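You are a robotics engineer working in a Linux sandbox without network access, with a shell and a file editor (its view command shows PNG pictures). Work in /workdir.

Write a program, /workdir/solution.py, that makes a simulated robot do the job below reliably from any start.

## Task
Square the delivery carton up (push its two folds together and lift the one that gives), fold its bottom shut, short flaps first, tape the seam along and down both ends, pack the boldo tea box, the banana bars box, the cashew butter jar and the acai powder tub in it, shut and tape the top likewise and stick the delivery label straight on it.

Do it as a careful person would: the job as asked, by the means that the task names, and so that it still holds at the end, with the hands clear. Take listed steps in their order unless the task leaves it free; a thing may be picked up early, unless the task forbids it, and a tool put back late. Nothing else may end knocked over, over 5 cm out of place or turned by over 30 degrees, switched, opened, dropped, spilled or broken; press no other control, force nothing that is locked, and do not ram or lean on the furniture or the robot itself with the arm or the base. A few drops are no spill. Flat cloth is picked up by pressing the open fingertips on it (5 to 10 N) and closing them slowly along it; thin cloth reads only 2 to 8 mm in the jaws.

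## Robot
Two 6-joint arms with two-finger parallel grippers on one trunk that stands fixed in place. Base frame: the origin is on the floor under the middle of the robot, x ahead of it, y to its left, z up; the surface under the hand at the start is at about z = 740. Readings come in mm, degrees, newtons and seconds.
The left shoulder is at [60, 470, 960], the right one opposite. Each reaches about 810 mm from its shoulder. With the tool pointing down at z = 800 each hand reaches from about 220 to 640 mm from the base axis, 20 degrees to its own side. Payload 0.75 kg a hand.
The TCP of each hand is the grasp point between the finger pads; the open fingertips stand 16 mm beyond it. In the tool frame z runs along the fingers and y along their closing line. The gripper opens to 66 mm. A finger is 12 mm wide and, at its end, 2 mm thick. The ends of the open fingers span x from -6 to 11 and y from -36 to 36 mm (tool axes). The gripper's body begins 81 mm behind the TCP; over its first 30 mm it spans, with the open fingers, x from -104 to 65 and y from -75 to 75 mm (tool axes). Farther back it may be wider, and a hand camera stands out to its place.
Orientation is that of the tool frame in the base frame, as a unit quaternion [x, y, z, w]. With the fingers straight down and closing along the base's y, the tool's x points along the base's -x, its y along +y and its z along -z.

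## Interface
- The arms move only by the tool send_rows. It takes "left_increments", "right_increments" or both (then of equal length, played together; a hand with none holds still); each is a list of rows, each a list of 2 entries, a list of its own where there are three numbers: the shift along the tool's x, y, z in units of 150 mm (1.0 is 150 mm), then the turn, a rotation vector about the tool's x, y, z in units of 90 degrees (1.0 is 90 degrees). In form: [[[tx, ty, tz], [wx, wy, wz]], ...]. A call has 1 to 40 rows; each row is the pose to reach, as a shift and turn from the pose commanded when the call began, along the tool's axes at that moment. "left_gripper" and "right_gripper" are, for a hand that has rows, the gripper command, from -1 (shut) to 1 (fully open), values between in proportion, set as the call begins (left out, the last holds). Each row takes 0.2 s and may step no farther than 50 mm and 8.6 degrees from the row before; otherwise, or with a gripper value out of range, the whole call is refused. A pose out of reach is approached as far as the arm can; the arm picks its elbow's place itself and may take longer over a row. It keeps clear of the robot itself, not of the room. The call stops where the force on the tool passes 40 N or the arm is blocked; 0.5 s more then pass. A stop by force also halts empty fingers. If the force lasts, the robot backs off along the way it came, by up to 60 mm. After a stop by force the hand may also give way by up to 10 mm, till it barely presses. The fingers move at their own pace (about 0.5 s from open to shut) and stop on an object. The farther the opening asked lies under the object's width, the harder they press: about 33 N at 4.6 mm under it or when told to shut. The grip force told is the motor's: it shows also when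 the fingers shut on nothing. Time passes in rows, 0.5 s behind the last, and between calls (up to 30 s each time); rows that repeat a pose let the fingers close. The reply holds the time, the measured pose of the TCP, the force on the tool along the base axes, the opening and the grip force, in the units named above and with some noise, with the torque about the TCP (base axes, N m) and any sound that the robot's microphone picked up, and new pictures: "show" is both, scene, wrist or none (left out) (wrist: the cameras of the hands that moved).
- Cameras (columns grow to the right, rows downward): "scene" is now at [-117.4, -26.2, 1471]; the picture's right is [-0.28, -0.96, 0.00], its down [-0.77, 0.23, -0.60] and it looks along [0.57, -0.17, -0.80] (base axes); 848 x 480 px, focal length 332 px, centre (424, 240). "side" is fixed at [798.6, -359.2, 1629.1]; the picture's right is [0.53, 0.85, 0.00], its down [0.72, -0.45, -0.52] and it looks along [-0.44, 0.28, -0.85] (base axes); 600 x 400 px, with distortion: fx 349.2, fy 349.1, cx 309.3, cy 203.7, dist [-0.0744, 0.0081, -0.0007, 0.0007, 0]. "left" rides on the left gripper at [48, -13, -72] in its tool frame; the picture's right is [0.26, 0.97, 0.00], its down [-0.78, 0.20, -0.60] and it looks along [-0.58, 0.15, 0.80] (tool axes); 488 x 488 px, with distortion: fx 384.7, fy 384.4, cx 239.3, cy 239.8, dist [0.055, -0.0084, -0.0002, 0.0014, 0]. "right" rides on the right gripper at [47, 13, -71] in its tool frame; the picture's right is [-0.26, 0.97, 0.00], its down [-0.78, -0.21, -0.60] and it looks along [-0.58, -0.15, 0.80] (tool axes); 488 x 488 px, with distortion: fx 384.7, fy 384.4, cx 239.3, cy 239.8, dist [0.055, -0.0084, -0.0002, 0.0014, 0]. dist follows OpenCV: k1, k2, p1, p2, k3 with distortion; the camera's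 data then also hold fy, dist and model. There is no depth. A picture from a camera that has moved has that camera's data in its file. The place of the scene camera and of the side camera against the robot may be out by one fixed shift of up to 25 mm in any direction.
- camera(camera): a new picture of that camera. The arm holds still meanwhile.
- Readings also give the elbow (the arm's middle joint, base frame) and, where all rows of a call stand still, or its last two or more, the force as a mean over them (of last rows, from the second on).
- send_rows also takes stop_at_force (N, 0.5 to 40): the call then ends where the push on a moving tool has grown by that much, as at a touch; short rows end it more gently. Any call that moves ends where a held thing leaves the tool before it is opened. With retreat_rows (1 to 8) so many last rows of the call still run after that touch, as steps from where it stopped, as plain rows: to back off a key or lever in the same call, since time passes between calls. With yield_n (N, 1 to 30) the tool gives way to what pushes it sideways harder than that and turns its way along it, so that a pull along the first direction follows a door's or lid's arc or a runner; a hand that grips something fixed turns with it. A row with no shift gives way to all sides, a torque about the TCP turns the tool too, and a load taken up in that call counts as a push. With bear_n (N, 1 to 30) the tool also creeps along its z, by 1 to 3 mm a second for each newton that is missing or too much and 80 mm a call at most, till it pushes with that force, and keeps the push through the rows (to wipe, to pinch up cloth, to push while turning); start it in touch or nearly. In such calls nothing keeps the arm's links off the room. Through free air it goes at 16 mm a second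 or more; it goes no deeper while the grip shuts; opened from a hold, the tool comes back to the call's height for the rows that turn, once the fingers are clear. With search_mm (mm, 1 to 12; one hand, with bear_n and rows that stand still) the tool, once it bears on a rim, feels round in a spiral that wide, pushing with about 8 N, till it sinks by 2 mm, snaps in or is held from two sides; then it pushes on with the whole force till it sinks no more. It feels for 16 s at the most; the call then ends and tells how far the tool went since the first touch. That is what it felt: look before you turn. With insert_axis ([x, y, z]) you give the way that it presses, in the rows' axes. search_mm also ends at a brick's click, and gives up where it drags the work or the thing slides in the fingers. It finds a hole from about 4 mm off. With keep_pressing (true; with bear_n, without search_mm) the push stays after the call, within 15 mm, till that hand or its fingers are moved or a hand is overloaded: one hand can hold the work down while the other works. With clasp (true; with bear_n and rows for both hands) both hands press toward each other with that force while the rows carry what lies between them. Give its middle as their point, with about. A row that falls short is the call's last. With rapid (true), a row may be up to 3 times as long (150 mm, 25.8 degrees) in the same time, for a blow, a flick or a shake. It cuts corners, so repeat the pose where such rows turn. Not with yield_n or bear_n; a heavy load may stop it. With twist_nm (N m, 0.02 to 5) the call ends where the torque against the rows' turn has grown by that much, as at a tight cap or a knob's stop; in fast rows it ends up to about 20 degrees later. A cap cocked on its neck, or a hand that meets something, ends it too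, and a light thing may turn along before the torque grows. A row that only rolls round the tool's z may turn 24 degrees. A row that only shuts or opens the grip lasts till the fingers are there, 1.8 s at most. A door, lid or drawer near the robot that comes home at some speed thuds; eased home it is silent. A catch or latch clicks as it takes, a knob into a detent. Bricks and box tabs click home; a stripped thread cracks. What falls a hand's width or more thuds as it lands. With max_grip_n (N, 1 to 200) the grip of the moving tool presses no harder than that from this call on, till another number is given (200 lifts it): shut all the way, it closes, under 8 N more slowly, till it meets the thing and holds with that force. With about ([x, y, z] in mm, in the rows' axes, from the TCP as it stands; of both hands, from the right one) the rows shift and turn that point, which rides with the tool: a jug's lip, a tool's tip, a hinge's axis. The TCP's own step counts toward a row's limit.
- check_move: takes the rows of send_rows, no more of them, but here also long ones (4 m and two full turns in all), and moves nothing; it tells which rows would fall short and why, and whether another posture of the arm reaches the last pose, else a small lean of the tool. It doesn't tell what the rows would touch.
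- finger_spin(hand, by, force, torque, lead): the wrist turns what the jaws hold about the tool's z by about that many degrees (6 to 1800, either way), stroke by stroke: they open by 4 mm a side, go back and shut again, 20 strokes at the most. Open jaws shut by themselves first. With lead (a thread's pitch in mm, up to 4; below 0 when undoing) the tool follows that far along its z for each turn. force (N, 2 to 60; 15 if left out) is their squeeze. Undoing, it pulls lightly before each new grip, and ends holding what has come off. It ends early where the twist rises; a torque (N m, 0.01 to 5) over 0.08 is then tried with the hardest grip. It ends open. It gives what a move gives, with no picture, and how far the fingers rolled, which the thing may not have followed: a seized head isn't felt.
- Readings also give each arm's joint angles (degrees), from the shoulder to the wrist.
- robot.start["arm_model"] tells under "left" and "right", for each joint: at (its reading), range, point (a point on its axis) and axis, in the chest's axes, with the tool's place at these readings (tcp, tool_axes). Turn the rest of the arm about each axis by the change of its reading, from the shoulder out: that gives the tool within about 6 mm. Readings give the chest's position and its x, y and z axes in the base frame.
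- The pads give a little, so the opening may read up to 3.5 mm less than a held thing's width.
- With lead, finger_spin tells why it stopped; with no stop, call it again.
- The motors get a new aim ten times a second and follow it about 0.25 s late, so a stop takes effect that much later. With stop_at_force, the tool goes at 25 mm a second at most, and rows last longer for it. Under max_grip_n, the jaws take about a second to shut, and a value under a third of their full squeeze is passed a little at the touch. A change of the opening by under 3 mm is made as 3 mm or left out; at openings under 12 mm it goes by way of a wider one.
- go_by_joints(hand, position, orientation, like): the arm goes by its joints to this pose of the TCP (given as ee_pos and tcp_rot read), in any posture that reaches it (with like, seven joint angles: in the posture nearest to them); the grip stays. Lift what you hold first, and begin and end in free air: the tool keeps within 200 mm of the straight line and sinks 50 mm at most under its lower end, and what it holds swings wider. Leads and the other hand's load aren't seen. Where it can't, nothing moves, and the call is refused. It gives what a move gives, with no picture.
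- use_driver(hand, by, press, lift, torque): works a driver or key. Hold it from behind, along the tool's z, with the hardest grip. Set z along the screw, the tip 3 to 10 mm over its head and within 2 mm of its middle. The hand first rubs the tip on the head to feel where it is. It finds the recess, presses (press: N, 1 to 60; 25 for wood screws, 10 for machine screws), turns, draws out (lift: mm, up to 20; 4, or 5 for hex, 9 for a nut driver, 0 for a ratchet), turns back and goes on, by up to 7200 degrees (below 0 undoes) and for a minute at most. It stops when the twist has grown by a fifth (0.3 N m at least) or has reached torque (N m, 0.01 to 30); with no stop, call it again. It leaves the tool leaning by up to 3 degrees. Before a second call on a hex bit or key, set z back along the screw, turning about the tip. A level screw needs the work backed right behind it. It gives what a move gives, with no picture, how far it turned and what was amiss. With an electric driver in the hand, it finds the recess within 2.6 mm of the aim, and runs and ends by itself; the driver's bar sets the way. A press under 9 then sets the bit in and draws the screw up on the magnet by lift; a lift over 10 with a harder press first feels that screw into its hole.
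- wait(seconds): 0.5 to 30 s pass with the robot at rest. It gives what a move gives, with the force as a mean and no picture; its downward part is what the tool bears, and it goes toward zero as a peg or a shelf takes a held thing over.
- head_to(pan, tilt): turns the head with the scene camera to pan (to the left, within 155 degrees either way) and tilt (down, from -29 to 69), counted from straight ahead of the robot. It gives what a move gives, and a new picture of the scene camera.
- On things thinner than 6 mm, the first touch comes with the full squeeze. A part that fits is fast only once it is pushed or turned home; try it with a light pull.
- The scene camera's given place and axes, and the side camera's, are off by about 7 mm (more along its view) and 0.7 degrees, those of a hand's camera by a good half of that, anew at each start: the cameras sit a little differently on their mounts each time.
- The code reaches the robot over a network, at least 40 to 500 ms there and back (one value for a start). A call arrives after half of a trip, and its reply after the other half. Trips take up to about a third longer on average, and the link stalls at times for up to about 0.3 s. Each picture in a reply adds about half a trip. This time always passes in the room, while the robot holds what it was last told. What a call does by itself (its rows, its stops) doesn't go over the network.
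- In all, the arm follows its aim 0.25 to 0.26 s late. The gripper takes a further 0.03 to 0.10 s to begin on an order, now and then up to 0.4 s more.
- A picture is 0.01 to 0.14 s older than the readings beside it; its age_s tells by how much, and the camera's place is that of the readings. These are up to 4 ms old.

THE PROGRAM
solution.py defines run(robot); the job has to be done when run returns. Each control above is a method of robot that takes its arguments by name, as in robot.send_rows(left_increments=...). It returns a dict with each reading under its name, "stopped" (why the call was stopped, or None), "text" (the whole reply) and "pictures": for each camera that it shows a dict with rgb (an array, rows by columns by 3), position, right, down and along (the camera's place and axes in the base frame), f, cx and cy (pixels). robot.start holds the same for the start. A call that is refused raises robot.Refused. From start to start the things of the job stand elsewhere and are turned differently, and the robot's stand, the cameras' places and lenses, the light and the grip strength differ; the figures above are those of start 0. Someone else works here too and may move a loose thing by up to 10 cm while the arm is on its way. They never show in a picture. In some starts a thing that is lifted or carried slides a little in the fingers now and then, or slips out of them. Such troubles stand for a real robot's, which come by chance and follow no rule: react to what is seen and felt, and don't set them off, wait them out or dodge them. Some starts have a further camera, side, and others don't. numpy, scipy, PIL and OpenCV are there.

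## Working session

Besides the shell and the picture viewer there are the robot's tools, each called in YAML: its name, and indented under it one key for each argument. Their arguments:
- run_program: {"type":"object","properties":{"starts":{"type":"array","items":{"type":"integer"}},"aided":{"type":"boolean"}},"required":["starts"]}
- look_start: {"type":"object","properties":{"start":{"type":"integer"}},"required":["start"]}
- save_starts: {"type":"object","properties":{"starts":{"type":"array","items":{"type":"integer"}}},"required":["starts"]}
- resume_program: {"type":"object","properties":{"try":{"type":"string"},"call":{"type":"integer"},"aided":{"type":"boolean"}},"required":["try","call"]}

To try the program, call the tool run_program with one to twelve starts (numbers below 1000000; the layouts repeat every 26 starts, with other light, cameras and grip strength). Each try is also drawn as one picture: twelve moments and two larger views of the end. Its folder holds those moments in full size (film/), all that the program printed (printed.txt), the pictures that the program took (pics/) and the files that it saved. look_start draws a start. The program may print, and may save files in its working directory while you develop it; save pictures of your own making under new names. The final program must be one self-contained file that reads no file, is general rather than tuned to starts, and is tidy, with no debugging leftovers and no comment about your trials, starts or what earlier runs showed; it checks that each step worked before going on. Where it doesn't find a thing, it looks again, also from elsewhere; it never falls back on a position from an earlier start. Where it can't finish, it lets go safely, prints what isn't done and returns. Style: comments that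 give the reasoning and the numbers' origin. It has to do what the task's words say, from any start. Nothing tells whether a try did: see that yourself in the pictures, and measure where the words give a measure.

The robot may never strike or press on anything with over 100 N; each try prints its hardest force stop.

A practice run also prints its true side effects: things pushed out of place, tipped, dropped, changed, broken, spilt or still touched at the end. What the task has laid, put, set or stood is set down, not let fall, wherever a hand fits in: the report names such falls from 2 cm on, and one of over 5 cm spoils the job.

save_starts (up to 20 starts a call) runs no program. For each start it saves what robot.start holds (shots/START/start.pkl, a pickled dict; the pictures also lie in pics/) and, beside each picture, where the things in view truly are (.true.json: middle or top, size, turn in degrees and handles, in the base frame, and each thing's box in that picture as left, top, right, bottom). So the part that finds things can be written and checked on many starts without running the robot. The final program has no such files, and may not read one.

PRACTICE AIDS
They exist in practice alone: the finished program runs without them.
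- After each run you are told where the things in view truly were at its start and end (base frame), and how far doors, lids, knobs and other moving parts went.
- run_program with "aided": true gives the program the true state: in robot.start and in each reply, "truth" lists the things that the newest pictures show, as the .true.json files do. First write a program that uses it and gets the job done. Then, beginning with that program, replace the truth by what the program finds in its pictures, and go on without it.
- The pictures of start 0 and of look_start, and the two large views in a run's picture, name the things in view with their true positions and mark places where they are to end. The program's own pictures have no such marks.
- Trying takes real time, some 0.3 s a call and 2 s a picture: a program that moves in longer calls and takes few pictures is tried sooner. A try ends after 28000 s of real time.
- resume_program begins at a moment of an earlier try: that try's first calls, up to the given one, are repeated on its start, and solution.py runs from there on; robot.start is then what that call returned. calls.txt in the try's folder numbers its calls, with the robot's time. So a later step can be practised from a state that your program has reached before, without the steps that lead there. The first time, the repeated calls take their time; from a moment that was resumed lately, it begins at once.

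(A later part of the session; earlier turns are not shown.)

```bash
cd /workdir && ls && ls runs | tail -10
```

```text
__pycache__
data
dev
dry.py
mk.sh
pics
pr.sh
runs
sh.py
shots
solution.py
src
start0
v
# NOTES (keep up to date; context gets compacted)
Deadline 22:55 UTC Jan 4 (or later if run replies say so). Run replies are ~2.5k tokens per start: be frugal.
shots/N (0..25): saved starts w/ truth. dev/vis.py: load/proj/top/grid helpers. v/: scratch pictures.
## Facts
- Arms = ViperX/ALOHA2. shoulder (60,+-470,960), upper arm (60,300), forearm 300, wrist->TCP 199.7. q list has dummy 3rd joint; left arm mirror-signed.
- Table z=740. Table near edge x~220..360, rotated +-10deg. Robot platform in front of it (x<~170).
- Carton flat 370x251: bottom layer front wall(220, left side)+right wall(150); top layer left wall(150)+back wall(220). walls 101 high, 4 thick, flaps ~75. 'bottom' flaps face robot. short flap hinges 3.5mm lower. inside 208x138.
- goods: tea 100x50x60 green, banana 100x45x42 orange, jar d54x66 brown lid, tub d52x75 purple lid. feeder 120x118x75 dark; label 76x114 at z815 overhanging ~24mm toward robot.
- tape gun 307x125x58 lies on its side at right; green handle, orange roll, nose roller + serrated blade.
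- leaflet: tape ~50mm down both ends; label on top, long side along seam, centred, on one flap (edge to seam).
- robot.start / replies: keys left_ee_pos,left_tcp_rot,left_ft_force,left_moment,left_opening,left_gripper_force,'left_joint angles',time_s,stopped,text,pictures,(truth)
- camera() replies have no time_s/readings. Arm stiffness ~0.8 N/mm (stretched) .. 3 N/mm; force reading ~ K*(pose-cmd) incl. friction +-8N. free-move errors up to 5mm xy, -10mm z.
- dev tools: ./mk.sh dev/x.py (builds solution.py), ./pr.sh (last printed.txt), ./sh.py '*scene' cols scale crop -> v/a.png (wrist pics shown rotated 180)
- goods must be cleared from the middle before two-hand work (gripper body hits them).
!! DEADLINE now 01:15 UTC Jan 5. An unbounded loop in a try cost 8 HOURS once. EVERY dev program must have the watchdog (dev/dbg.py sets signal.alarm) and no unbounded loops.
019_start0
020_start0
021_start0
022_start0
023_start0
024_start0
025_start0
026_start0
027_start0
028_start0
```

```bash
cd /workdir && cat src/10_geom.py src/20_rig.py
```

```text
import itertools

import cv2
import numpy as np
from scipy.optimize import least_squares
from scipy.sparse.csgraph import dijkstra
from scipy.spatial.distance import cdist
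from scipy.spatial.transform import Rotation

# Millimetres and degrees throughout; a pose is (position, matrix of axes).
X, Y, Z = np.eye(3)
TABLE = 740.0
HANDS = ("left", "right")


class Trouble(Exception):
    """A step cannot be done, or its check shows that it did not work."""


def vec(*v):
    return np.array(v, float)


def norm(v):
    return float(np.linalg.norm(v))


def unit(v):
    return np.asarray(v, float) / norm(v)


def sin(a):
    return np.sin(np.radians(a))


def cos(a):
    return np.cos(np.radians(a))


def atan2(y, x):
    return np.degrees(np.arctan2(y, x))


def acos(c):
    return np.degrees(np.arccos(np.clip(c, -1, 1)))


def wrap(a, period=360):
    return (a + period / 2) % period - period / 2


def rot_x(a):
    c, s = cos(a), sin(a)
    return np.array([[1, 0, 0], [0, c, -s], [0, s, c]])


def rot_y(a):
    c, s = cos(a), sin(a)
    return np.array([[c, 0, s], [0, 1, 0], [-s, 0, c]])


def rot_z(a):
    c, s = cos(a), sin(a)
    return np.array([[c, -s, 0], [s, c, 0], [0, 0, 1]])


def turn(v):
    """The matrix of a rotation vector."""
    return cv2.Rodrigues(np.radians(np.asarray(v, float)))[0]


def turn_of(R):
    """The rotation vector of a matrix."""
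    return Rotation.from_matrix(R).as_rotvec(degrees=True)


def tool(z, y):
    """Tool axes with the fingers along z, closing as nearly along y as may be."""
    z = unit(z)
    y = unit(y - z * np.dot(y, z))
    return np.column_stack([np.cross(y, z), y, z])


def leaning(toward, lean, roll=0):
    """Tool axes with the fingers leant from straight down toward a level direction.

    Without roll they close in the plane of the lean.
    """
    return tool(toward * sin(lean) - Z * cos(lean), toward * cos(lean) + Z * sin(lean)) @ rot_z(roll)


def tip_at(p, R):
    """The pose that has the middle between the fingertips at p."""
    return p - R[:, 2] * TIP, R


def shifted(pose, by):
    return pose[0] + by, pose[1]


def between(a, b, t):
    return a[0] + (b[0] - a[0]) * t, a[1] @ turn(turn_of(a[1].T @ b[1]) * t)


# ---------------------------------------------------------------- kinematics
# Link lengths and ranges as robot.start["arm_model"] gives them, without the
# fixed third joint. The left arm counts three of its joints the other way.
SHOULDER = {"left": vec(60, 470, 960), "right": vec(60, -470, 960)}
SENSE = {"left": vec(-1, 1, 1, -1, 1, -1), "right": np.ones(6)}
ELBOW, FOREARM, HAND = vec(60, 0, 300), 300.0, 199.7
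LOWEST = vec(-175, -104, 2, -175, 5, -175) + 3  # the wrist stays bent: rows fall short where it is straight
HIGHEST = vec(175, 70, 178, 175, 126, 175) - 3
STRETCH = 598.0  # shoulder to wrist at most; the straight arm measures 606
TIP = 16.0       # the fingertips' stand beyond the TCP


def chain(hand, q):
    """The TCP's pose, and each joint's axis with a point on it."""
    q = q * SENSE[hand]
    waist = rot_z(q[0])
    upper = waist @ rot_y(q[1])
    fore = upper @ rot_y(q[2] - 90)
    rolled = fore @ rot_x(q[3])
    bent = rolled @ rot_y(q[4])
    shoulder = SHOULDER[hand]
    elbow = shoulder + upper @ ELBOW
    wrist = elbow + fore[:, 0] * FOREARM
    axes = np.array([Z, waist[:, 1], waist[:, 1], fore[:, 0], rolled[:, 1], bent[:, 0]])
    pose = wrist + bent[:, 0] * HAND, bent @ rot_x(q[5]) @ rot_y(90)
    return pose, axes * SENSE[hand][:, None], np.array([shoulder, shoulder, elbow, wrist, wrist, wrist])


def forward(hand, q):
    return chain(hand, q)[0]


def posture(hand, pose):
    """The joint angles for a pose, or None where it is out of reach."""
    p, R = pose
    d = p - R[:, 2] * HAND - SHOULDER[hand]
    far, upper = norm(d), norm(ELBOW)
    if not 100 < far < STRETCH:
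        return None
    crank = atan2(ELBOW[0], ELBOW[2])
    waist = atan2(d[1], d[0])
    lift = atan2(np.hypot(d[0], d[1]), d[2]) - crank \
        - acos((upper ** 2 + far ** 2 - FOREARM ** 2) / (2 * upper * far))
    elbow = 180 + crank - acos((upper ** 2 + FOREARM ** 2 - far ** 2) / (2 * upper * FOREARM))
    M = (rot_z(waist) @ rot_y(lift + elbow - 90)).T @ R @ rot_y(-90)
    q = vec(waist, lift, elbow, atan2(M[1, 0], -M[2, 0]), acos(M[0, 0]), atan2(M[0, 1], M[0, 2])) * SENSE[hand]
    return q if np.all(q >= LOWEST) and np.all(q <= HIGHEST) else None


def weight_torques(hand, q, load):
    """Gravity's torque on each joint (N m), with rough link masses and a load (kg) at the TCP."""
    (p, R), axes, points = chain(hand, q)
    torques = np.zeros(6)
    for mass, at, joints in ((0.85, points[2], 2), (0.6, points[3], 3),
                             (0.7, p - 100 * R[:, 2], 6), (load, p, 6)):
        arms = np.cross(at - points[:joints], -Z)
        torques[:joints] += mass * 9.81e-3 * (arms * axes[:joints]).sum(1)
    return torques


# -------------------------------------------------------------------- motion
# How the soft joints miss their aim, fitted to aimed and read joint angles:
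# degrees per N m of weight, and the lag by friction, which grows with the
# weight at the shoulder.
SAG = vec(0, 0.16, 0.08, 0.65, 0.27, 0)
LAG = vec(0.14, 0.14, 0.42, 0.25, 0.28, 0.2)
LAG_PER_NM = vec(0, 0.095, 0, 0, 0, 0)
GIVE = vec(0.45, 0.13, 0.13, 0.4, 0.6, 0)  # degrees per N m, from pressing on a table
ROW_MM, ROW_DEG, ROW_JOINT = 45.0, 7.6, 14.0  # a row's limits, less room for that correction
WIDE = 66.0


class Arm:
    """One arm's aim, and the command that brings the soft joints there."""

    def __init__(self, hand):
        self.hand = hand
        self.zero = np.zeros(6)  # true joint angles less their readings
        self.way = np.zeros(6)   # which way each joint last moved
        self.trim = np.zeros(6)  # what settling has added to the aim
        self.load = 0.0          # kg in the hand
        self.push = np.zeros(3)  # N that the tool is to press with
        self.q = None            # the joint angles aimed at
        self.sent = None         # the pose that the robot holds as commanded

    @property
    def aim(self):
        return forward(self.hand, self.q)

    def command(self, q):
        self.way = np.clip(self.way + (q - self.q) / 0.2, -1, 1)
        self.trim = self.trim * np.exp(-np.abs(q - self.q).max() / 60)  # it holds for one posture only
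        self.q = q
        torques = weight_torques(self.hand, q, self.load)
        lag = (LAG + LAG_PER_NM * np.abs(torques)) * self.way
        (p, _), axes, points = chain(self.hand, q)
        press = GIVE * (np.cross(p - points, self.push) * axes).sum(1) / 1000
        return q + self.trim - self.zero - SAG * torques + lag + press


class Rig:
    """The robot, moved by true poses in the base frame."""

    def __init__(self, robot):
        self.robot = robot
        self.now = robot.start
        self.arms = {hand: Arm(hand) for hand in HANDS}
        self.heard = []

    def call(self, name, **arguments):
        reply = getattr(self.robot, name)(**arguments)
        if "time_s" in reply:
            self.now = reply
        return reply

    def read_joints(self, hand):
        return np.delete(vec(*self.now[hand + "_joint angles"]), 2)

    def read_pose(self, hand):
        return vec(*self.now[hand + "_ee_pos"]), Rotation.from_quat(self.now[hand + "_tcp_rot"]).as_matrix()

    def joints(self, hand):
        return self.read_joints(hand) + self.arms[hand].zero

    def pose(self, hand):
        """Where the TCP truly is. The read pose is finer than the rounded joint angles."""
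        (p, R), (p0, R0) = forward(hand, self.joints(hand)), forward(hand, self.read_joints(hand))
        read = self.read_pose(hand)
        return read[0] + p - p0, R @ R0.T @ read[1]

    def miss(self, hand):
        return self.pose(hand)[0] - self.arms[hand].aim[0]

    def opening(self, hand):
        return self.now[hand + "_opening"]

    def swing(self, hand, q):
        """Go to a posture by the robot's own joint move, which also crosses a straight wrist."""
        arm = self.arms[hand]
        if arm.q is None:
            arm.q = self.joints(hand)
        before = arm.q, arm.way, arm.trim
        arm.trim, arm.push = np.zeros(6), np.zeros(3)
        command = arm.command(q)
        p, R = forward(hand, command)
        try:
            reply = self.call("go_by_joints", hand=hand, position=p.tolist(),
                              orientation=Rotation.from_matrix(R).as_quat().tolist(),
                              like=np.insert(command, 2, 0).tolist())
        except self.robot.Refused as why:
            arm.q, arm.way, arm.trim = before
            raise Trouble(f"the {hand} arm refuses a joint move: {why}")
        arm.sent = p, R
        if reply["stopped"]:
            self.lose_track([hand], reply["stopped"])

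    def lose_track(self, hands, why):
        for hand in hands:
            arm = self.arms[hand]
            arm.q, arm.sent, arm.trim = self.joints(hand), self.read_pose(hand), np.zeros(6)
        raise Trouble(f"a move was stopped: {why}")

    def play(self, tracks, grip=None, push=None, **options):
        """Send tracks of joint angles, a row each. By hand: grip, openings in mm; push, forces in N."""
        for hand in tracks:
            self.arms[hand].push = (push or {}).get(hand, np.zeros(3))
        rows = {hand: [self.arms[hand].sent] for hand in tracks}
        for step in zip(*tracks.values()):
            legs = [(rows[hand][-1], forward(hand, self.arms[hand].command(q))) for hand, q in zip(tracks, step)]
            # Where friction changes its sign the command jumps, and the row may have to be split.
            parts = 1 + int(max(max(norm(b[0] - a[0]) / 49.5, norm(turn_of(a[1].T @ b[1])) / 8.4) for a, b in legs))
            for hand, (a, b) in zip(tracks, legs):
                rows[hand] += [between(a, b, (k + 1) / parts) for k in range(parts)]
        length = len(next(iter(rows.values()))) - 1
        for first in range(0, length, 40):
            arguments = dict(options)
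            if first + 40 < length:
                arguments.pop("show", None)
            for hand in tracks:
                arm = self.arms[hand]
                (p0, R0), *poses = rows[hand][first:first + 41]
                arguments[hand + "_increments"] = [
                    [(R0.T @ (p - p0) / 150).tolist(), (turn_of(R0.T @ R) / 90).tolist()] for p, R in poses]
                arm.sent = poses[-1]
                if grip and hand in grip and not first:
                    arguments[hand + "_gripper"] = float(2 * grip[hand] / WIDE - 1)
            reply = self.call("send_rows", **arguments)
            if reply["stopped"] or "out of reach" in reply["text"]:
                self.lose_track(tracks, reply["stopped"] or "a row fell short")
        return reply

    def tracks(self, ways, pace=ROW_MM, start=None):
        """Joint angles along straight lines through each hand's poses, the hands in step."""
        q = {hand: (start or {}).get(hand, self.arms[hand].q) for hand in ways}
        tracks = {hand: [] for hand in ways}
        for leg in range(len(next(iter(ways.values())))):
            ends = {hand: (forward(hand, q[hand]), ways[hand][leg]) for hand in ways}
            mm = pace[leg] if np.ndim(pace) else pace
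            rows = max(max(norm(b[0] - a[0]) / mm, norm(turn_of(a[1].T @ b[1])) / ROW_DEG)
                       for a, b in ends.values())
            step = 1 / max(1, np.ceil(rows - 1e-6))
            done = 0.0
            while done < 1 - 1e-6:
                # Near a straight wrist the forearm spins fast, so the row is cut down.
                for share in (1, 0.5, 0.25, 0.12):
                    t = min(1.0, done + step * share)
                    new = {hand: posture(hand, between(*ends[hand], t)) for hand in ways}
                    if all(new[hand] is not None and np.abs(new[hand] - q[hand]).max() < ROW_JOINT
                           for hand in ways):
                        break
                else:
                    raise Trouble("out of reach: " + ", ".join(
                        f"{hand} {ends[hand][1][0].round()} from {q[hand].round()}" for hand in ways))
                q, done = new, t
                for hand in ways:
                    tracks[hand].append(q[hand])
        return tracks

    def move(self, pace=ROW_MM, rest=0, grip=None, **rest_of):
        """Move left= and right= through a pose or a list of poses; pace is mm a row, or one a leg."""
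        ways = {hand: rest_of.pop(hand) for hand in HANDS if hand in rest_of}
        ways = {hand: way if isinstance(way, list) else [way] for hand, way in ways.items()}
        tracks = self.tracks(ways, pace)
        return self.play({hand: track + track[-1:] * rest for hand, track in tracks.items()}, grip, **rest_of)

    def go(self, hand, way, opening=None, push=None, **options):
        return self.move(grip=None if opening is None else {hand: opening},
                         push=None if push is None else {hand: push}, **{hand: way}, **options)

    def grip(self, rows=3, force=200, **openings):
        """Set openings. The rows give a late gripper time: 0.5 s to begin and 0.5 s to shut."""
        return self.play({hand: [self.arms[hand].q] * rows for hand in openings}, openings, max_grip_n=force)

    def settle(self, *hands, within=1.5):
        """Correct what the joints still miss their aim by. Only for a hand in free air."""
        for _ in range(2):
            off = [hand for hand in hands if norm(self.miss(hand)) > within]
            if not off:
                return
            for hand in off:
                arm = self.arms[hand]
                error = np.clip(arm.q - self.joints(hand), -1.5, 1.5)
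                error[np.abs(error) < 0.12] = 0
                arm.trim = arm.trim + error
                arm.way = np.where(error != 0, np.sign(error), arm.way)
            self.play({hand: [self.arms[hand].q] for hand in off})
```

```bash
cd /workdir && cat src/25_room.py src/40_carton.py src/50_gun.py dev/dbg.py dev/e13.py mk.sh dry.py pr.sh sh.py
```

```text
# ------------------------------------------------------------- keeping clear
def hand_spheres():
    """Spheres that fill the hand as the scene camera shows it: x, y, z, radius, and the finger's side."""
    spheres = []
    for side, z in itertools.product((-1, 1), np.arange(14, -78, -9)):
        wide, thick = min(5 + 0.31 * (TIP - z), 27), min(2 + 0.41 * (TIP - z), 27)
        r = min(thick / 2, 7)
        spheres += [(x * (wide - r), side * (thick - r), z, r, side) for x in (-1, 0, 1)]
    spheres += [(x, y, -88, 13, 0) for x in (-15, 15) for y in np.linspace(-66, 66, 9)]  # the rail
    spheres += [(-15, 0, -122, 34, 0), (-55, 0, -125, 18, 0), (-90, 0, -118, 28, 0)]     # motor and bracket
    spheres += [(52, y, -84, 15, 0) for y in (-12, 12)] + [(0, 0, -160, 35, 0)]          # camera and wrist
    return np.array(spheres)


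HAND_SPHERES = hand_spheres()
ROOMY = 20.0  # a gap that covers the errors of sight and of the soft joints in fast moves


def box_gaps(points, boxes):
    """Each point's distance from the nearest box (middle, axes, half sizes); below 0 inside."""
    middle, axes, half = (np.array(part) for part in zip(*boxes))
    out = np.abs((points - middle[:, None]) @ axes) - half[:, None]
    return (np.linalg.norm(np.maximum(out, 0), axis=2) + np.minimum(out.max(2), 0)).min(0)


def rows_between(hand, a, b):
    """Joint angles, a row each, along the straight line in joint space from a to b."""
    poses = [forward(hand, a + (b - a) * t) for t in np.linspace(0, 1, 7)]
    rows = max(np.abs(b - a).max() / ROW_JOINT, *(
        6 * max(norm(v[0] - u[0]) / ROW_MM, norm(turn_of(u[1].T @ v[1])) / ROW_DEG) for u, v in zip(poses, poses[1:])))
    return list(np.linspace(a, b, int(rows) + 2)[1:])


class Room(Rig):
    """The robot among the things that it knows of, each a list of boxes."""

    def __init__(self, robot):
        super().__init__(robot)
        self.boxes = {"table": [(vec(700, 0, TABLE - 50), np.eye(3), vec(900, 1500, 50))],
                      "platform": [(vec(-112, 0, 742), np.eye(3), vec(300, 700, 100))]}  # as check_move bounds it
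        self.held = {hand: np.zeros((0, 5)) for hand in HANDS}  # spheres of what a hand carries
        self.dice = np.random.default_rng(0)

    def spheres(self, hand, q, opening):
        (p, R), _, points = chain(hand, q)
        own = np.vstack([HAND_SPHERES, self.held[hand]])
        links = np.vstack([np.linspace(points[3], points[2], 9), np.linspace(points[2], points[1], 6)[1:-1]])
        return (np.vstack([p + (own[:, :3] + own[:, 4:] * Y * opening / 2) @ R.T, links]),
                np.r_[own[:, 3], np.full(len(links), 38.0)])

    def gauge(self, hand, opening=None, skip=()):
        """A function that tells a posture's gap to the things and the other arm, but for those to skip."""
        opening = self.opening(hand) if opening is None else opening
        boxes = [box for name, group in self.boxes.items() if name not in skip for box in group]
        others = [self.spheres(h, self.arms[h].q, self.opening(h)) for h in HANDS if h != hand and h not in skip]

        def gap(q):
            points, radii = self.spheres(hand, q, opening)
            gaps = box_gaps(points, boxes)
            for at, size in others:
                gaps = np.minimum(gaps, (cdist(points, at) - size).min(1))
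            return (gaps - radii).min()
        return gap

    def judge(self, hand, way, opening=None, skip=()):
        """The least gap along a list of poses, and how awkward its postures are."""
        q = posture(hand, way[0])
        if q is None or any(posture(hand, pose) is None for pose in way[1:]):
            return -np.inf, 0
        try:
            track = np.array(self.tracks({hand: way}, 25, {hand: q})[hand])
        except Trouble:
            return -np.inf, 0
        straight = max(0, 30 - track[:, 4].min()) + max(0, 55 - track[:, 2].min())
        twisted = max(0, np.abs(track[:, [3, 5]]).max() - 155)
        far = np.abs(q - self.arms[hand].q).max()
        return min(map(self.gauge(hand, opening, skip), track)), 0.3 * (straight + twisted) + 0.02 * far

    def choose(self, hand, ways, opening=None, skip=(), least=3.0):
        """Of several lists of poses that would do, the one with most room; the earlier, the better liked."""
        best, best_score = None, -np.inf
        for rank, way in enumerate(ways):
            if best_score > ROOMY - 0.1 * rank:
                break
            gap, awkward = self.judge(hand, way, opening, skip)
            score = min(gap, ROOMY) - awkward - 0.1 * rank
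            if gap >= least and score > best_score:
                best, best_score = way, score
        if best is None:
            raise Trouble(f"the {hand} hand has no room or reach for its next move")
        return best

    def route(self, hand, goal, opening):
        """Rows to a posture: the shortest chain of free joint moves by way of poses above and behind both ends."""
        ends = [self.arms[hand].q, goal]
        gap = self.gauge(hand, max(opening, self.opening(hand)))
        tight = [(forward(hand, q)[0], gap(q)) for q in ends]

        def free(q):
            # An end may lie close to things; the gap has to grow from there.
            p = forward(hand, q)[0]
            return gap(q) >= min(ROOMY, *(g - 2 + 0.12 * norm(p - at) for at, g in tight))

        def passable(a, b):
            steps = 2 + int(np.abs(b - a) @ vec(11, 11, 8, 3, 4, 2) / 25)  # mm a degree, each joint
            return all(map(free, self.dice.permutation(np.linspace(a, b, steps))))

        nodes = list(ends)
        for q, back, up in itertools.product(ends, (0, 50, 130), (0, 50, 130, 250)):
            p, R = forward(hand, q)
            nodes.append(posture(hand, (p - back * R[:, 2] + up * Z, R)) if back or up else None)
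        for t in self.dice.random(80):
            q = ends[0] + (goal - ends[0]) * t + self.dice.normal(vec(0, -15, -10, 0, 0, 0), 20)
            nodes.append(np.clip(q, LOWEST + 10, HIGHEST - 10))
        nodes = np.array(ends + [q for q in nodes[2:] if q is not None and free(q)])
        scaled = nodes * vec(2, 2, 1.7, 1, 1, 1)
        cost, passed = cdist(scaled, scaled) + 5, set()
        for _ in range(300):
            length, before = dijkstra(cost, indices=1, return_predecessors=True)
            if np.isinf(length[0]):
                break
            path = [0]
            while path[-1] != 1:
                path.append(before[path[-1]])
            for a, b in zip(path, path[1:]):
                if (a, b) not in passed and not passable(nodes[a], nodes[b]):
                    cost[a, b] = cost[b, a] = np.inf
                    break
                passed.add((a, b))
            else:
                return [q for a, b in zip(path, path[1:]) for q in rows_between(hand, nodes[a], nodes[b])]
        raise Trouble(f"the {hand} arm finds no free way")

    def travel(self, grip=None, **options):
        """Take left= and right= to poses through free air, together where they keep apart."""
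        tracks = {}
        goals = {hand: posture(hand, options.pop(hand)) for hand in list(options) if hand in HANDS}
        for hand, goal in goals.items():
            if goal is None:
                raise Trouble(f"a pose is out of the {hand} arm's reach")
            tracks[hand] = self.route(hand, goal, (grip or {}).get(hand, 0))
        rows = max(map(len, tracks.values()))
        tracks = {hand: track + track[-1:] * (rows - len(track)) for hand, track in tracks.items()}
        if len(tracks) == 2:
            for step in zip(*tracks.values()):
                (a, r), (b, s) = (self.spheres(hand, q, WIDE) for hand, q in zip(tracks, step))
                if (cdist(a, b) - s - r[:, None]).min() < ROOMY:
                    return [self.travel(grip, **{hand: forward(hand, q)}, **options) for hand, q in goals.items()][-1]
        return self.play(tracks, grip, **options)


# ---------------------------------------------------------------- the carton
# Its measures, taken from pictures: the creases lie on the inner faces, and the
# short flaps hinge one board lower so that the long ones close over them.
LONG, SHORT, HIGH, BOARD, FLAP, SLOT = 220.0, 150.0, 101.0, 3.5, 76.0, 3.0


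def carton_boxes(middle, axes, near=(0, 0), far=(0, 0)):
    """The squared carton's boards. Axes: along the seam, across it, out of the near end.

    near and far: how far the short and the long flaps of each end are folded in.
    """
    boxes = []
    for quarter in range(4):
        wall = axes @ rot_z(90 * quarter)
        long = quarter % 2
        out, wide = ((SHORT, LONG) if long else (LONG, SHORT))
        at = middle + wall[:, 0] * (out + BOARD) / 2
        boxes.append((at, wall, vec(BOARD, wide, HIGH) / 2))
        for end, angles in ((wall, near), (wall @ rot_x(180), far)):
            flap = end @ rot_y(-angles[long])
            hinge = at + end[:, 2] * (HIGH / 2 - BOARD * (1 - long))
            boxes.append((hinge + flap[:, 2] * FLAP / 2, flap, vec(BOARD, wide - 2 * SLOT, FLAP) / 2))
    return boxes


# -------------------------------------------------------------- the tape gun
# Measured in pictures, in the gun's axes: from the handle toward the nose,
# toward the blade's side, and up the roll's axis. The origin is where the hand
# grips, on the handle next to the roll, so that the weight has little lever.
ROLL, ROLL_R = vec(80, 27, 0), 53.5
ROLLER, ROLLER_R = vec(185.5, -31.5, 0), 13.0
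BLADE = vec(176, -1, 0)
HANDLE_END = vec(-109, 0, 0)
GUN_HALF = 29.0
GUN_TO_TOOL = np.diag([-1.0, 1, -1])


def gun_boxes(p, axes):
    parts = [(ROLL, a, vec(ROLL_R, 0.42 * ROLL_R, GUN_HALF)) for a in (0, 45, 90, 135)]
    parts += [(vec(-44, 0, 0), 0, vec(65, 10, 14)), (vec(160, -9, 0), -35, vec(48, 19, GUN_HALF))]
    return [(p + axes @ at, axes @ rot_z(a), half) for at, a, half in parts]


def gun_spheres():
    """The held gun, in the tool frame."""
    outline = [ROLL + rot_z(a) @ X * (ROLL_R - 13) for a in range(0, 360, 30)]
    outline += [*np.linspace(ROLLER, ROLL, 6)[:4], *np.linspace(HANDLE_END + 10 * X, -25 * X, 5)]
    return np.array([(*GUN_TO_TOOL @ (p + Z * z), 13, 0) for p in outline for z in (-16, 16)])




# ================= development only
import os,pickle,signal,sys,threading,time,base64,zlib,traceback
np.set_printoptions(precision=1, suppress=True, linewidth=170)
def watchdog(seconds):
    def bite():
        threading.Event().wait(seconds); log('WATCHDOG'); os._exit(3)
    threading.Thread(target=bite,daemon=True).start(); signal.alarm(int(seconds)+30)
T0=time.time()
def log(*a):
    with open('log.txt','a') as f: print(*a,file=f)
TRUTH={}
def tsum(r,tag=''):
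    T={t['name'].replace('delivery carton','C').strip():t for t in r.get('truth') or []}
    s='  TRUE '+str(tag)+' '
    if 'C inside' in T: s+='in%s y%s '%(T['C inside']['top'],T['C inside']['yaw'])
    if 'C' in T: s+='C%s y%s tilt%s '%(T['C']['centre'],T['C']['yaw'],T['C']['tilt'])
    for w in('left','right'):
        if 'C %s wall'%w in T: s+='W=%d '%(T['C %s wall'%w]['now']); break
    for e in('bottom','top'):
        s+=e[0].upper()+':'+','.join(w[0]+(str(int(T['C %s %s flap'%(w,e)]['now'])) if 'C %s %s flap'%(w,e) in T else '?') for w in('left','right','front','back'))+' '
    log(s.replace('.0','')); return T
CALLS=[0]; RIG=[]; DRY=globals().get('DRY',False)
_call=Rig.call
def call(self,name,**a):
    r=_call(self,name,**a); CALLS[0]+=1
    odd=[l for l in r['text'].split('\n') if l and not l.startswith(('left_','right_','time_s','chest','head pan','taken','left joints allow','right joints allow'))]
    if odd or r['stopped']: log('  !',CALLS[0],name,odd,r['stopped'])
    for t in r.get('truth') or []: TRUTH[t['name']]=t
    return r
Rig.call=call
def rep(rig,*hands,tag=''):
    for h in hands:
        p,R=rig.pose(h)
        log(' ',tag,h[0].upper(),'#%d t%.0f'%(CALLS[0],rig.now['time_s']),'p',p,'miss',rig.miss(h),turn_of(R@rig.arms[h].aim[1].T),'F',vec(*rig.now[h+'_ft_force']).round(),'q',rig.joints(h).round().astype(int),'o',rig.opening(h))
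def save(name,rig,**more):
    pickle.dump(dict(calls=CALLS[0],arms={h:a.__dict__ for h,a in rig.arms.items()},more=more,truth=TRUTH,boxes=rig.boxes),open('ck_%s.pkl'%name,'wb')); log('== checkpoint',name,'call',CALLS[0],'t',rig.now['time_s'],'real',round(time.time()-T0))
def begin(robot,limit=900):
    watchdog(limit); rig=Room(robot); more={}; RIG[:]=[rig]
    for t in robot.start.get('truth') or []: TRUTH[t['name']]=t
    if 'RESUME' in globals():
        d=pickle.loads(zlib.decompress(base64.b64decode(RESUME))); CALLS[0]=d['calls']; more=d['more']; TRUTH.update(d['truth']); rig.boxes=d.get('boxes',rig.boxes)
        for h in HANDS: rig.arms[h].__dict__.update(d['arms'][h])
    else:
        rig.arms['left'].zero=vec(0.45,0.07,0.29,-1.91,0.44,-0.3); rig.arms['right'].zero=vec(-0.29,0.12,0,1.63,0.19,-0.5)
        for h in HANDS: rig.swing(h,rig.joints(h)+vec(0,-2,-2,0,4,0))
    return rig,more
def tips(rig,tag,C=np.zeros(3),e=X):
    o=[]; n=np.cross(Z,e)
    for h in HANDS:
        p,R=rig.pose(h); t=p+R[:,2]*TIP-C; o+=[h[0],vec(t@e,t@n,t[2]),vec(*rig.now[h+'_ft_force']).round()]
    log(tag,CALLS[0],*o)
CAM={'left':(vec(48,-13,-72),vec(-.58,.15,.80)),'right':(vec(47,13,-71),vec(-.58,-.15,.80))}
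def view(rig,hand,eye,target):
    c,a=CAM[hand]; d=unit(target-eye); Rs=[turn(d*roll)@tool(d,Y+.01*X)@tool(a,Y).T for roll in range(0,360,10)]
    rig.travel(**{hand:rig.choose(hand,[[(eye-R@c,R)] for R in Rs])[0]},show='wrist'); return shot(rig,hand)
def shot(rig,hand,r=None):
    c=dict((r or rig.now)['pictures'][hand]); (p,R),(p0,R0)=rig.pose(hand),rig.read_pose(hand); M=R@R0.T
    c['position']=p+M@(vec(*c['position'])-p0)
    for k in('right','down','along'): c[k]=M@vec(*c[k])
    return c
def gunpose(roller,T,h,off=vec(185.5,-31.5,0)):
    u=-(T*cos(h)+Z*sin(h)); a=np.cross(Z,T); w=np.cross(a,u)
    return roller-u*off[0]-w*off[1]-a*off[2],np.column_stack([-u,w,-a])
def gtrue(rig,tag=''):
    t=[t for t in rig.now.get('truth') or [] if 'gun' in t['name']]; p,R=rig.pose('right')
    log('  GUN',tag,[(R.T@(vec(*t['centre'])-p),R.T@(vec(*t['handles'][0])-p)) for t in t],[t for t in rig.now.get('truth') or [] if 'tape' in t['name'] and 'gun' not in t['name']])
def true_room(rig):
    for n,t in TRUTH.items():
        if 'size' in t and 'centre' in t and 'carton' not in n and 'gun' not in n: rig.boxes[n]=[(vec(*t['centre']),rot_z(t['yaw']),vec(*t['size'])/2)]
_choose=Room.choose
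def choose(self,hand,ways,*a,**k):
    ways=list(ways)
    try: w=_choose(self,hand,ways,*a,**k)
    except Trouble:
        k.pop('least',0); J=[self.judge(hand,w,*a,**k)[0] for w in ways]; log('  gaps',np.round(J[:40])); w=ways[int(np.argmax(J))]
        if max(J)>-1e9: why(self,hand,w,*a,**k)
        else: log([posture(hand,p) for p in w])
        raise
    if DRY or 0: log('  chose',hand,[i for i,v in enumerate(ways) if v is w],'of',len(ways),'gap %.0f'%self.judge(hand,w,*a,**{n:v for n,v in k.items() if n!='least'})[0],posture(hand,w[0]).round())
    return w
Room.choose=choose
def why(rig,hand,w,opening=None,skip=()):
    names=[n for n in list(rig.boxes)+list(HANDS) if n not in skip and n!=hand]; rig.boxes['_']=[(vec(0,0,-1e4),np.eye(3),vec(1,1,1))]
    for n in names:
        g=rig.gauge(hand,opening,[m for m in list(rig.boxes)+list(HANDS) if m not in(n,'_')]); v=vec(*[g(posture(hand,p)) for p in w])
        if v.min()<10: log('   ',n,v.round())
    del rig.boxes['_']
GUN0=(vec(471,-591,769)+rot_z(13)@vec(-45,-18,0),rot_z(13))
def run(robot):
    rig,m=begin(robot)
    D=tool(-Z,Y)
    rig.travel(right=tip_at(vec(380,-265,775),D)); rig.go('right',[tip_at(vec(380,-265,752),D),tip_at(vec(342,-235,752),D)],pace=12,push=-4*Z); rep(rig,'right')
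    rig.go('right',tip_at(vec(342,-235,820),D),show='scene'); tsum(rig.now)
    a=vec(*TRUTH['delivery carton left wall']['pivot']); b=vec(*TRUTH['delivery carton back wall']['pivot']); e=unit((b-a)*[1,1,0]); C=a-e*40; C[2]=740; n=np.cross(Z,e)
    A=np.column_stack([e,n,Z]); rig.boxes['carton']=[(C+75*e+6*Z,A,vec(185,126,6))]
    P=lambda s,z:C+e*s+Z*z
    def F(a,lean,ds=0,dz=0):
        y=-e*cos(lean)+Z*sin(lean)
        return tip_at(P(111+150*cos(a)+ds,2.8+150*sin(a)+dz)+26*y,leaning(-e,lean))
    L=rig.choose('left',[[tip_at(P(s,z),leaning(rot_z(y)@e,44,r)) for s,z in((-125,40),(-120,1),(-112,1))] for y in(0,10,20,30,-10) for r in(0,180)],0,('table','carton'))
    RL=L[0][1]
    rig.travel(left=L[0],right=F(2,42,15,35),grip=dict(left=0,right=50))
    rig.move(left=L[1:3],right=[F(2,42,7),F(2,42)],pace=[15,4]); tips(rig,'touch',C,e)
    rig.move(left=[L[2]]*4,right=[F(a,42) for a in(2,2,6,16)],pace=6,push=dict(left=e*28,right=-e*28),show='scene'); tsum(rig.now)
    if TRUTH['delivery carton left wall']['now']<10 and not DRY: return
    for As,f in((((30,40),(45,36)),14),(((60,30),(80,20)),6)):
        u=-e*cos(As[1][0]*.4)-Z*sin(As[1][0]*.4)
        rig.move(left=[L[2]]*len(As),right=[F(*a) for a in As],pace=18,push=dict(left=e*f,right=u*f))
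    rig.go('right',F(85,0,0,2),pace=8,push=-8*Z,show='scene'); tips(rig,'V',C,e); tsum(rig.now)
    rig.go('left',tip_at(P(-140,40),RL))
    rig.boxes['carton']=carton_boxes(P(0,78.5),np.column_stack([e,Z,-n]))
    rig.travel(left=tip_at(P(-290,200),RL),show='scene'); tsum(rig.now)
    if TRUTH['delivery carton left wall']['now']<70 and not DRY: return
    V=lambda a,ds=0:F(a,-5,ds,7)
    for top in(155,168):
        way=[V(a) for a in np.linspace(100,top,6)]
        rig.go('right',way if top==155 else way[-1:],pace=18,push=-5*Z,show='scene'); tips(rig,'',C,e); tsum(rig.now)
        if top==155: save('over',rig,C=C,e=e)
    rig.go('right',way[::-1]+[V(90),shifted(V(90),30*Z)],pace=20,show='scene'); tsum(rig.now)
    save('square',rig,C=C,e=e)
#!/bin/sh
# mk.sh experiment.py [checkpoint.pkl]
cd /workdir; cat src/*.py dev/dbg.py $1 dev/tail.py > solution.py
if [ -n "$2" ]; then python3 -c "
import base64,zlib,pickletools,re
b=open('$2','rb').read(); open('solution.py','a').write('\nRESUME=%r\n'%base64.b64encode(zlib.compress(b)))"; grep "checkpoint $(basename $2 .pkl | cut -c4-) " $(dirname $2)/log.txt; fi
python3 -m py_compile solution.py
#!/usr/bin/env python3
"""dry.py [start]: runs solution.py on an ideal fake robot (no physics) to catch planning errors"""
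import sys,os,pickle,json,glob,numpy as np
s=int(sys.argv[1]) if len(sys.argv)>1 else 0
G={'__name__':'sol','DRY':True}; exec(compile(open('/workdir/solution.py').read(),'solution.py','exec'),G)
os.makedirs('/tmp/dry',exist_ok=True); os.chdir('/tmp/dry'); open('log.txt','w').close()
class Fake:
    class Refused(Exception): pass
    def __init__(self):
        self.start=pickle.load(open(f'/workdir/shots/{s}/start.pkl','rb'))
        self.start['truth']=[t for f in glob.glob(f'/workdir/shots/{s}/pics/*.true.json') for t in json.load(open(f))['things']]; self.t=0
    def __getattr__(self,name):
        def f(**a):
            r=dict(self.start,truth=[],text='',stopped=None); rig=G['RIG'][0]
            self.t+=.8+.2*len(a.get('left_increments') or a.get('right_increments') or [])+a.get('seconds',0)
            for h in G['HANDS']:
                if h+'_gripper' in a: self.start[h+'_opening']=r[h+'_opening']=33*(a[h+'_gripper']+1)
                if rig.arms[h].q is None: continue
                q=rig.arms[h].q-rig.arms[h].zero; p,R=G['forward'](h,q)
                r[h+'_ee_pos']=p; r[h+'_tcp_rot']=G['Rotation'].from_matrix(R).as_quat(); r[h+'_joint angles']=np.insert(q,2,0)
            r['time_s']=self.t; return r
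        return f
for n in('rep','tips','tsum','gtrue'): G[n]=lambda *a,**k:None
G['run'](Fake()); print(open('log.txt').read())
#!/bin/sh
cat $(ls -d /workdir/runs/* | sort -V | tail -1)/log.txt
#!/usr/bin/env python3
"""sh.py pattern [cols] [scale] [crop x0,y0,x1,y1] : montage of the last run's pictures -> v/a.png"""
import sys,glob,os,cv2,numpy as np
sys.path.insert(0,'/workdir/dev'); from vis import grid
run=os.environ.get('RUN') or sorted(glob.glob('/workdir/runs/*'),key=lambda d:int(os.path.basename(d).split('_')[0]))[-1]
fs=[]
for p in sys.argv[1].split(','): fs+=sorted(glob.glob(f'{run}/pics/{p}.png'))
n=int(sys.argv[2]) if len(sys.argv)>2 else 4; k=float(sys.argv[3]) if len(sys.argv)>3 else 1
ims=[]
for f in fs:
    a=cv2.imread(f)
    if len(sys.argv)>4 and ('scene' in f or 'side' in f): x0,y0,x1,y1=map(int,sys.argv[4].split(',')); a=a[y0:y1,x0:x1]
    if 'left' in f or 'right' in f: a=a[::-1,::-1]
    a=cv2.resize(a,None,fx=k,fy=k,interpolation=cv2.INTER_CUBIC if k>1 else cv2.INTER_AREA)
    cv2.putText(a,os.path.basename(f)[:-4],(4,14),0,.5,(255,0,255),1); ims.append(a)
cv2.imwrite('/workdir/v/a.png',grid(ims,min(n,len(ims)))); print(run,len(ims))
```

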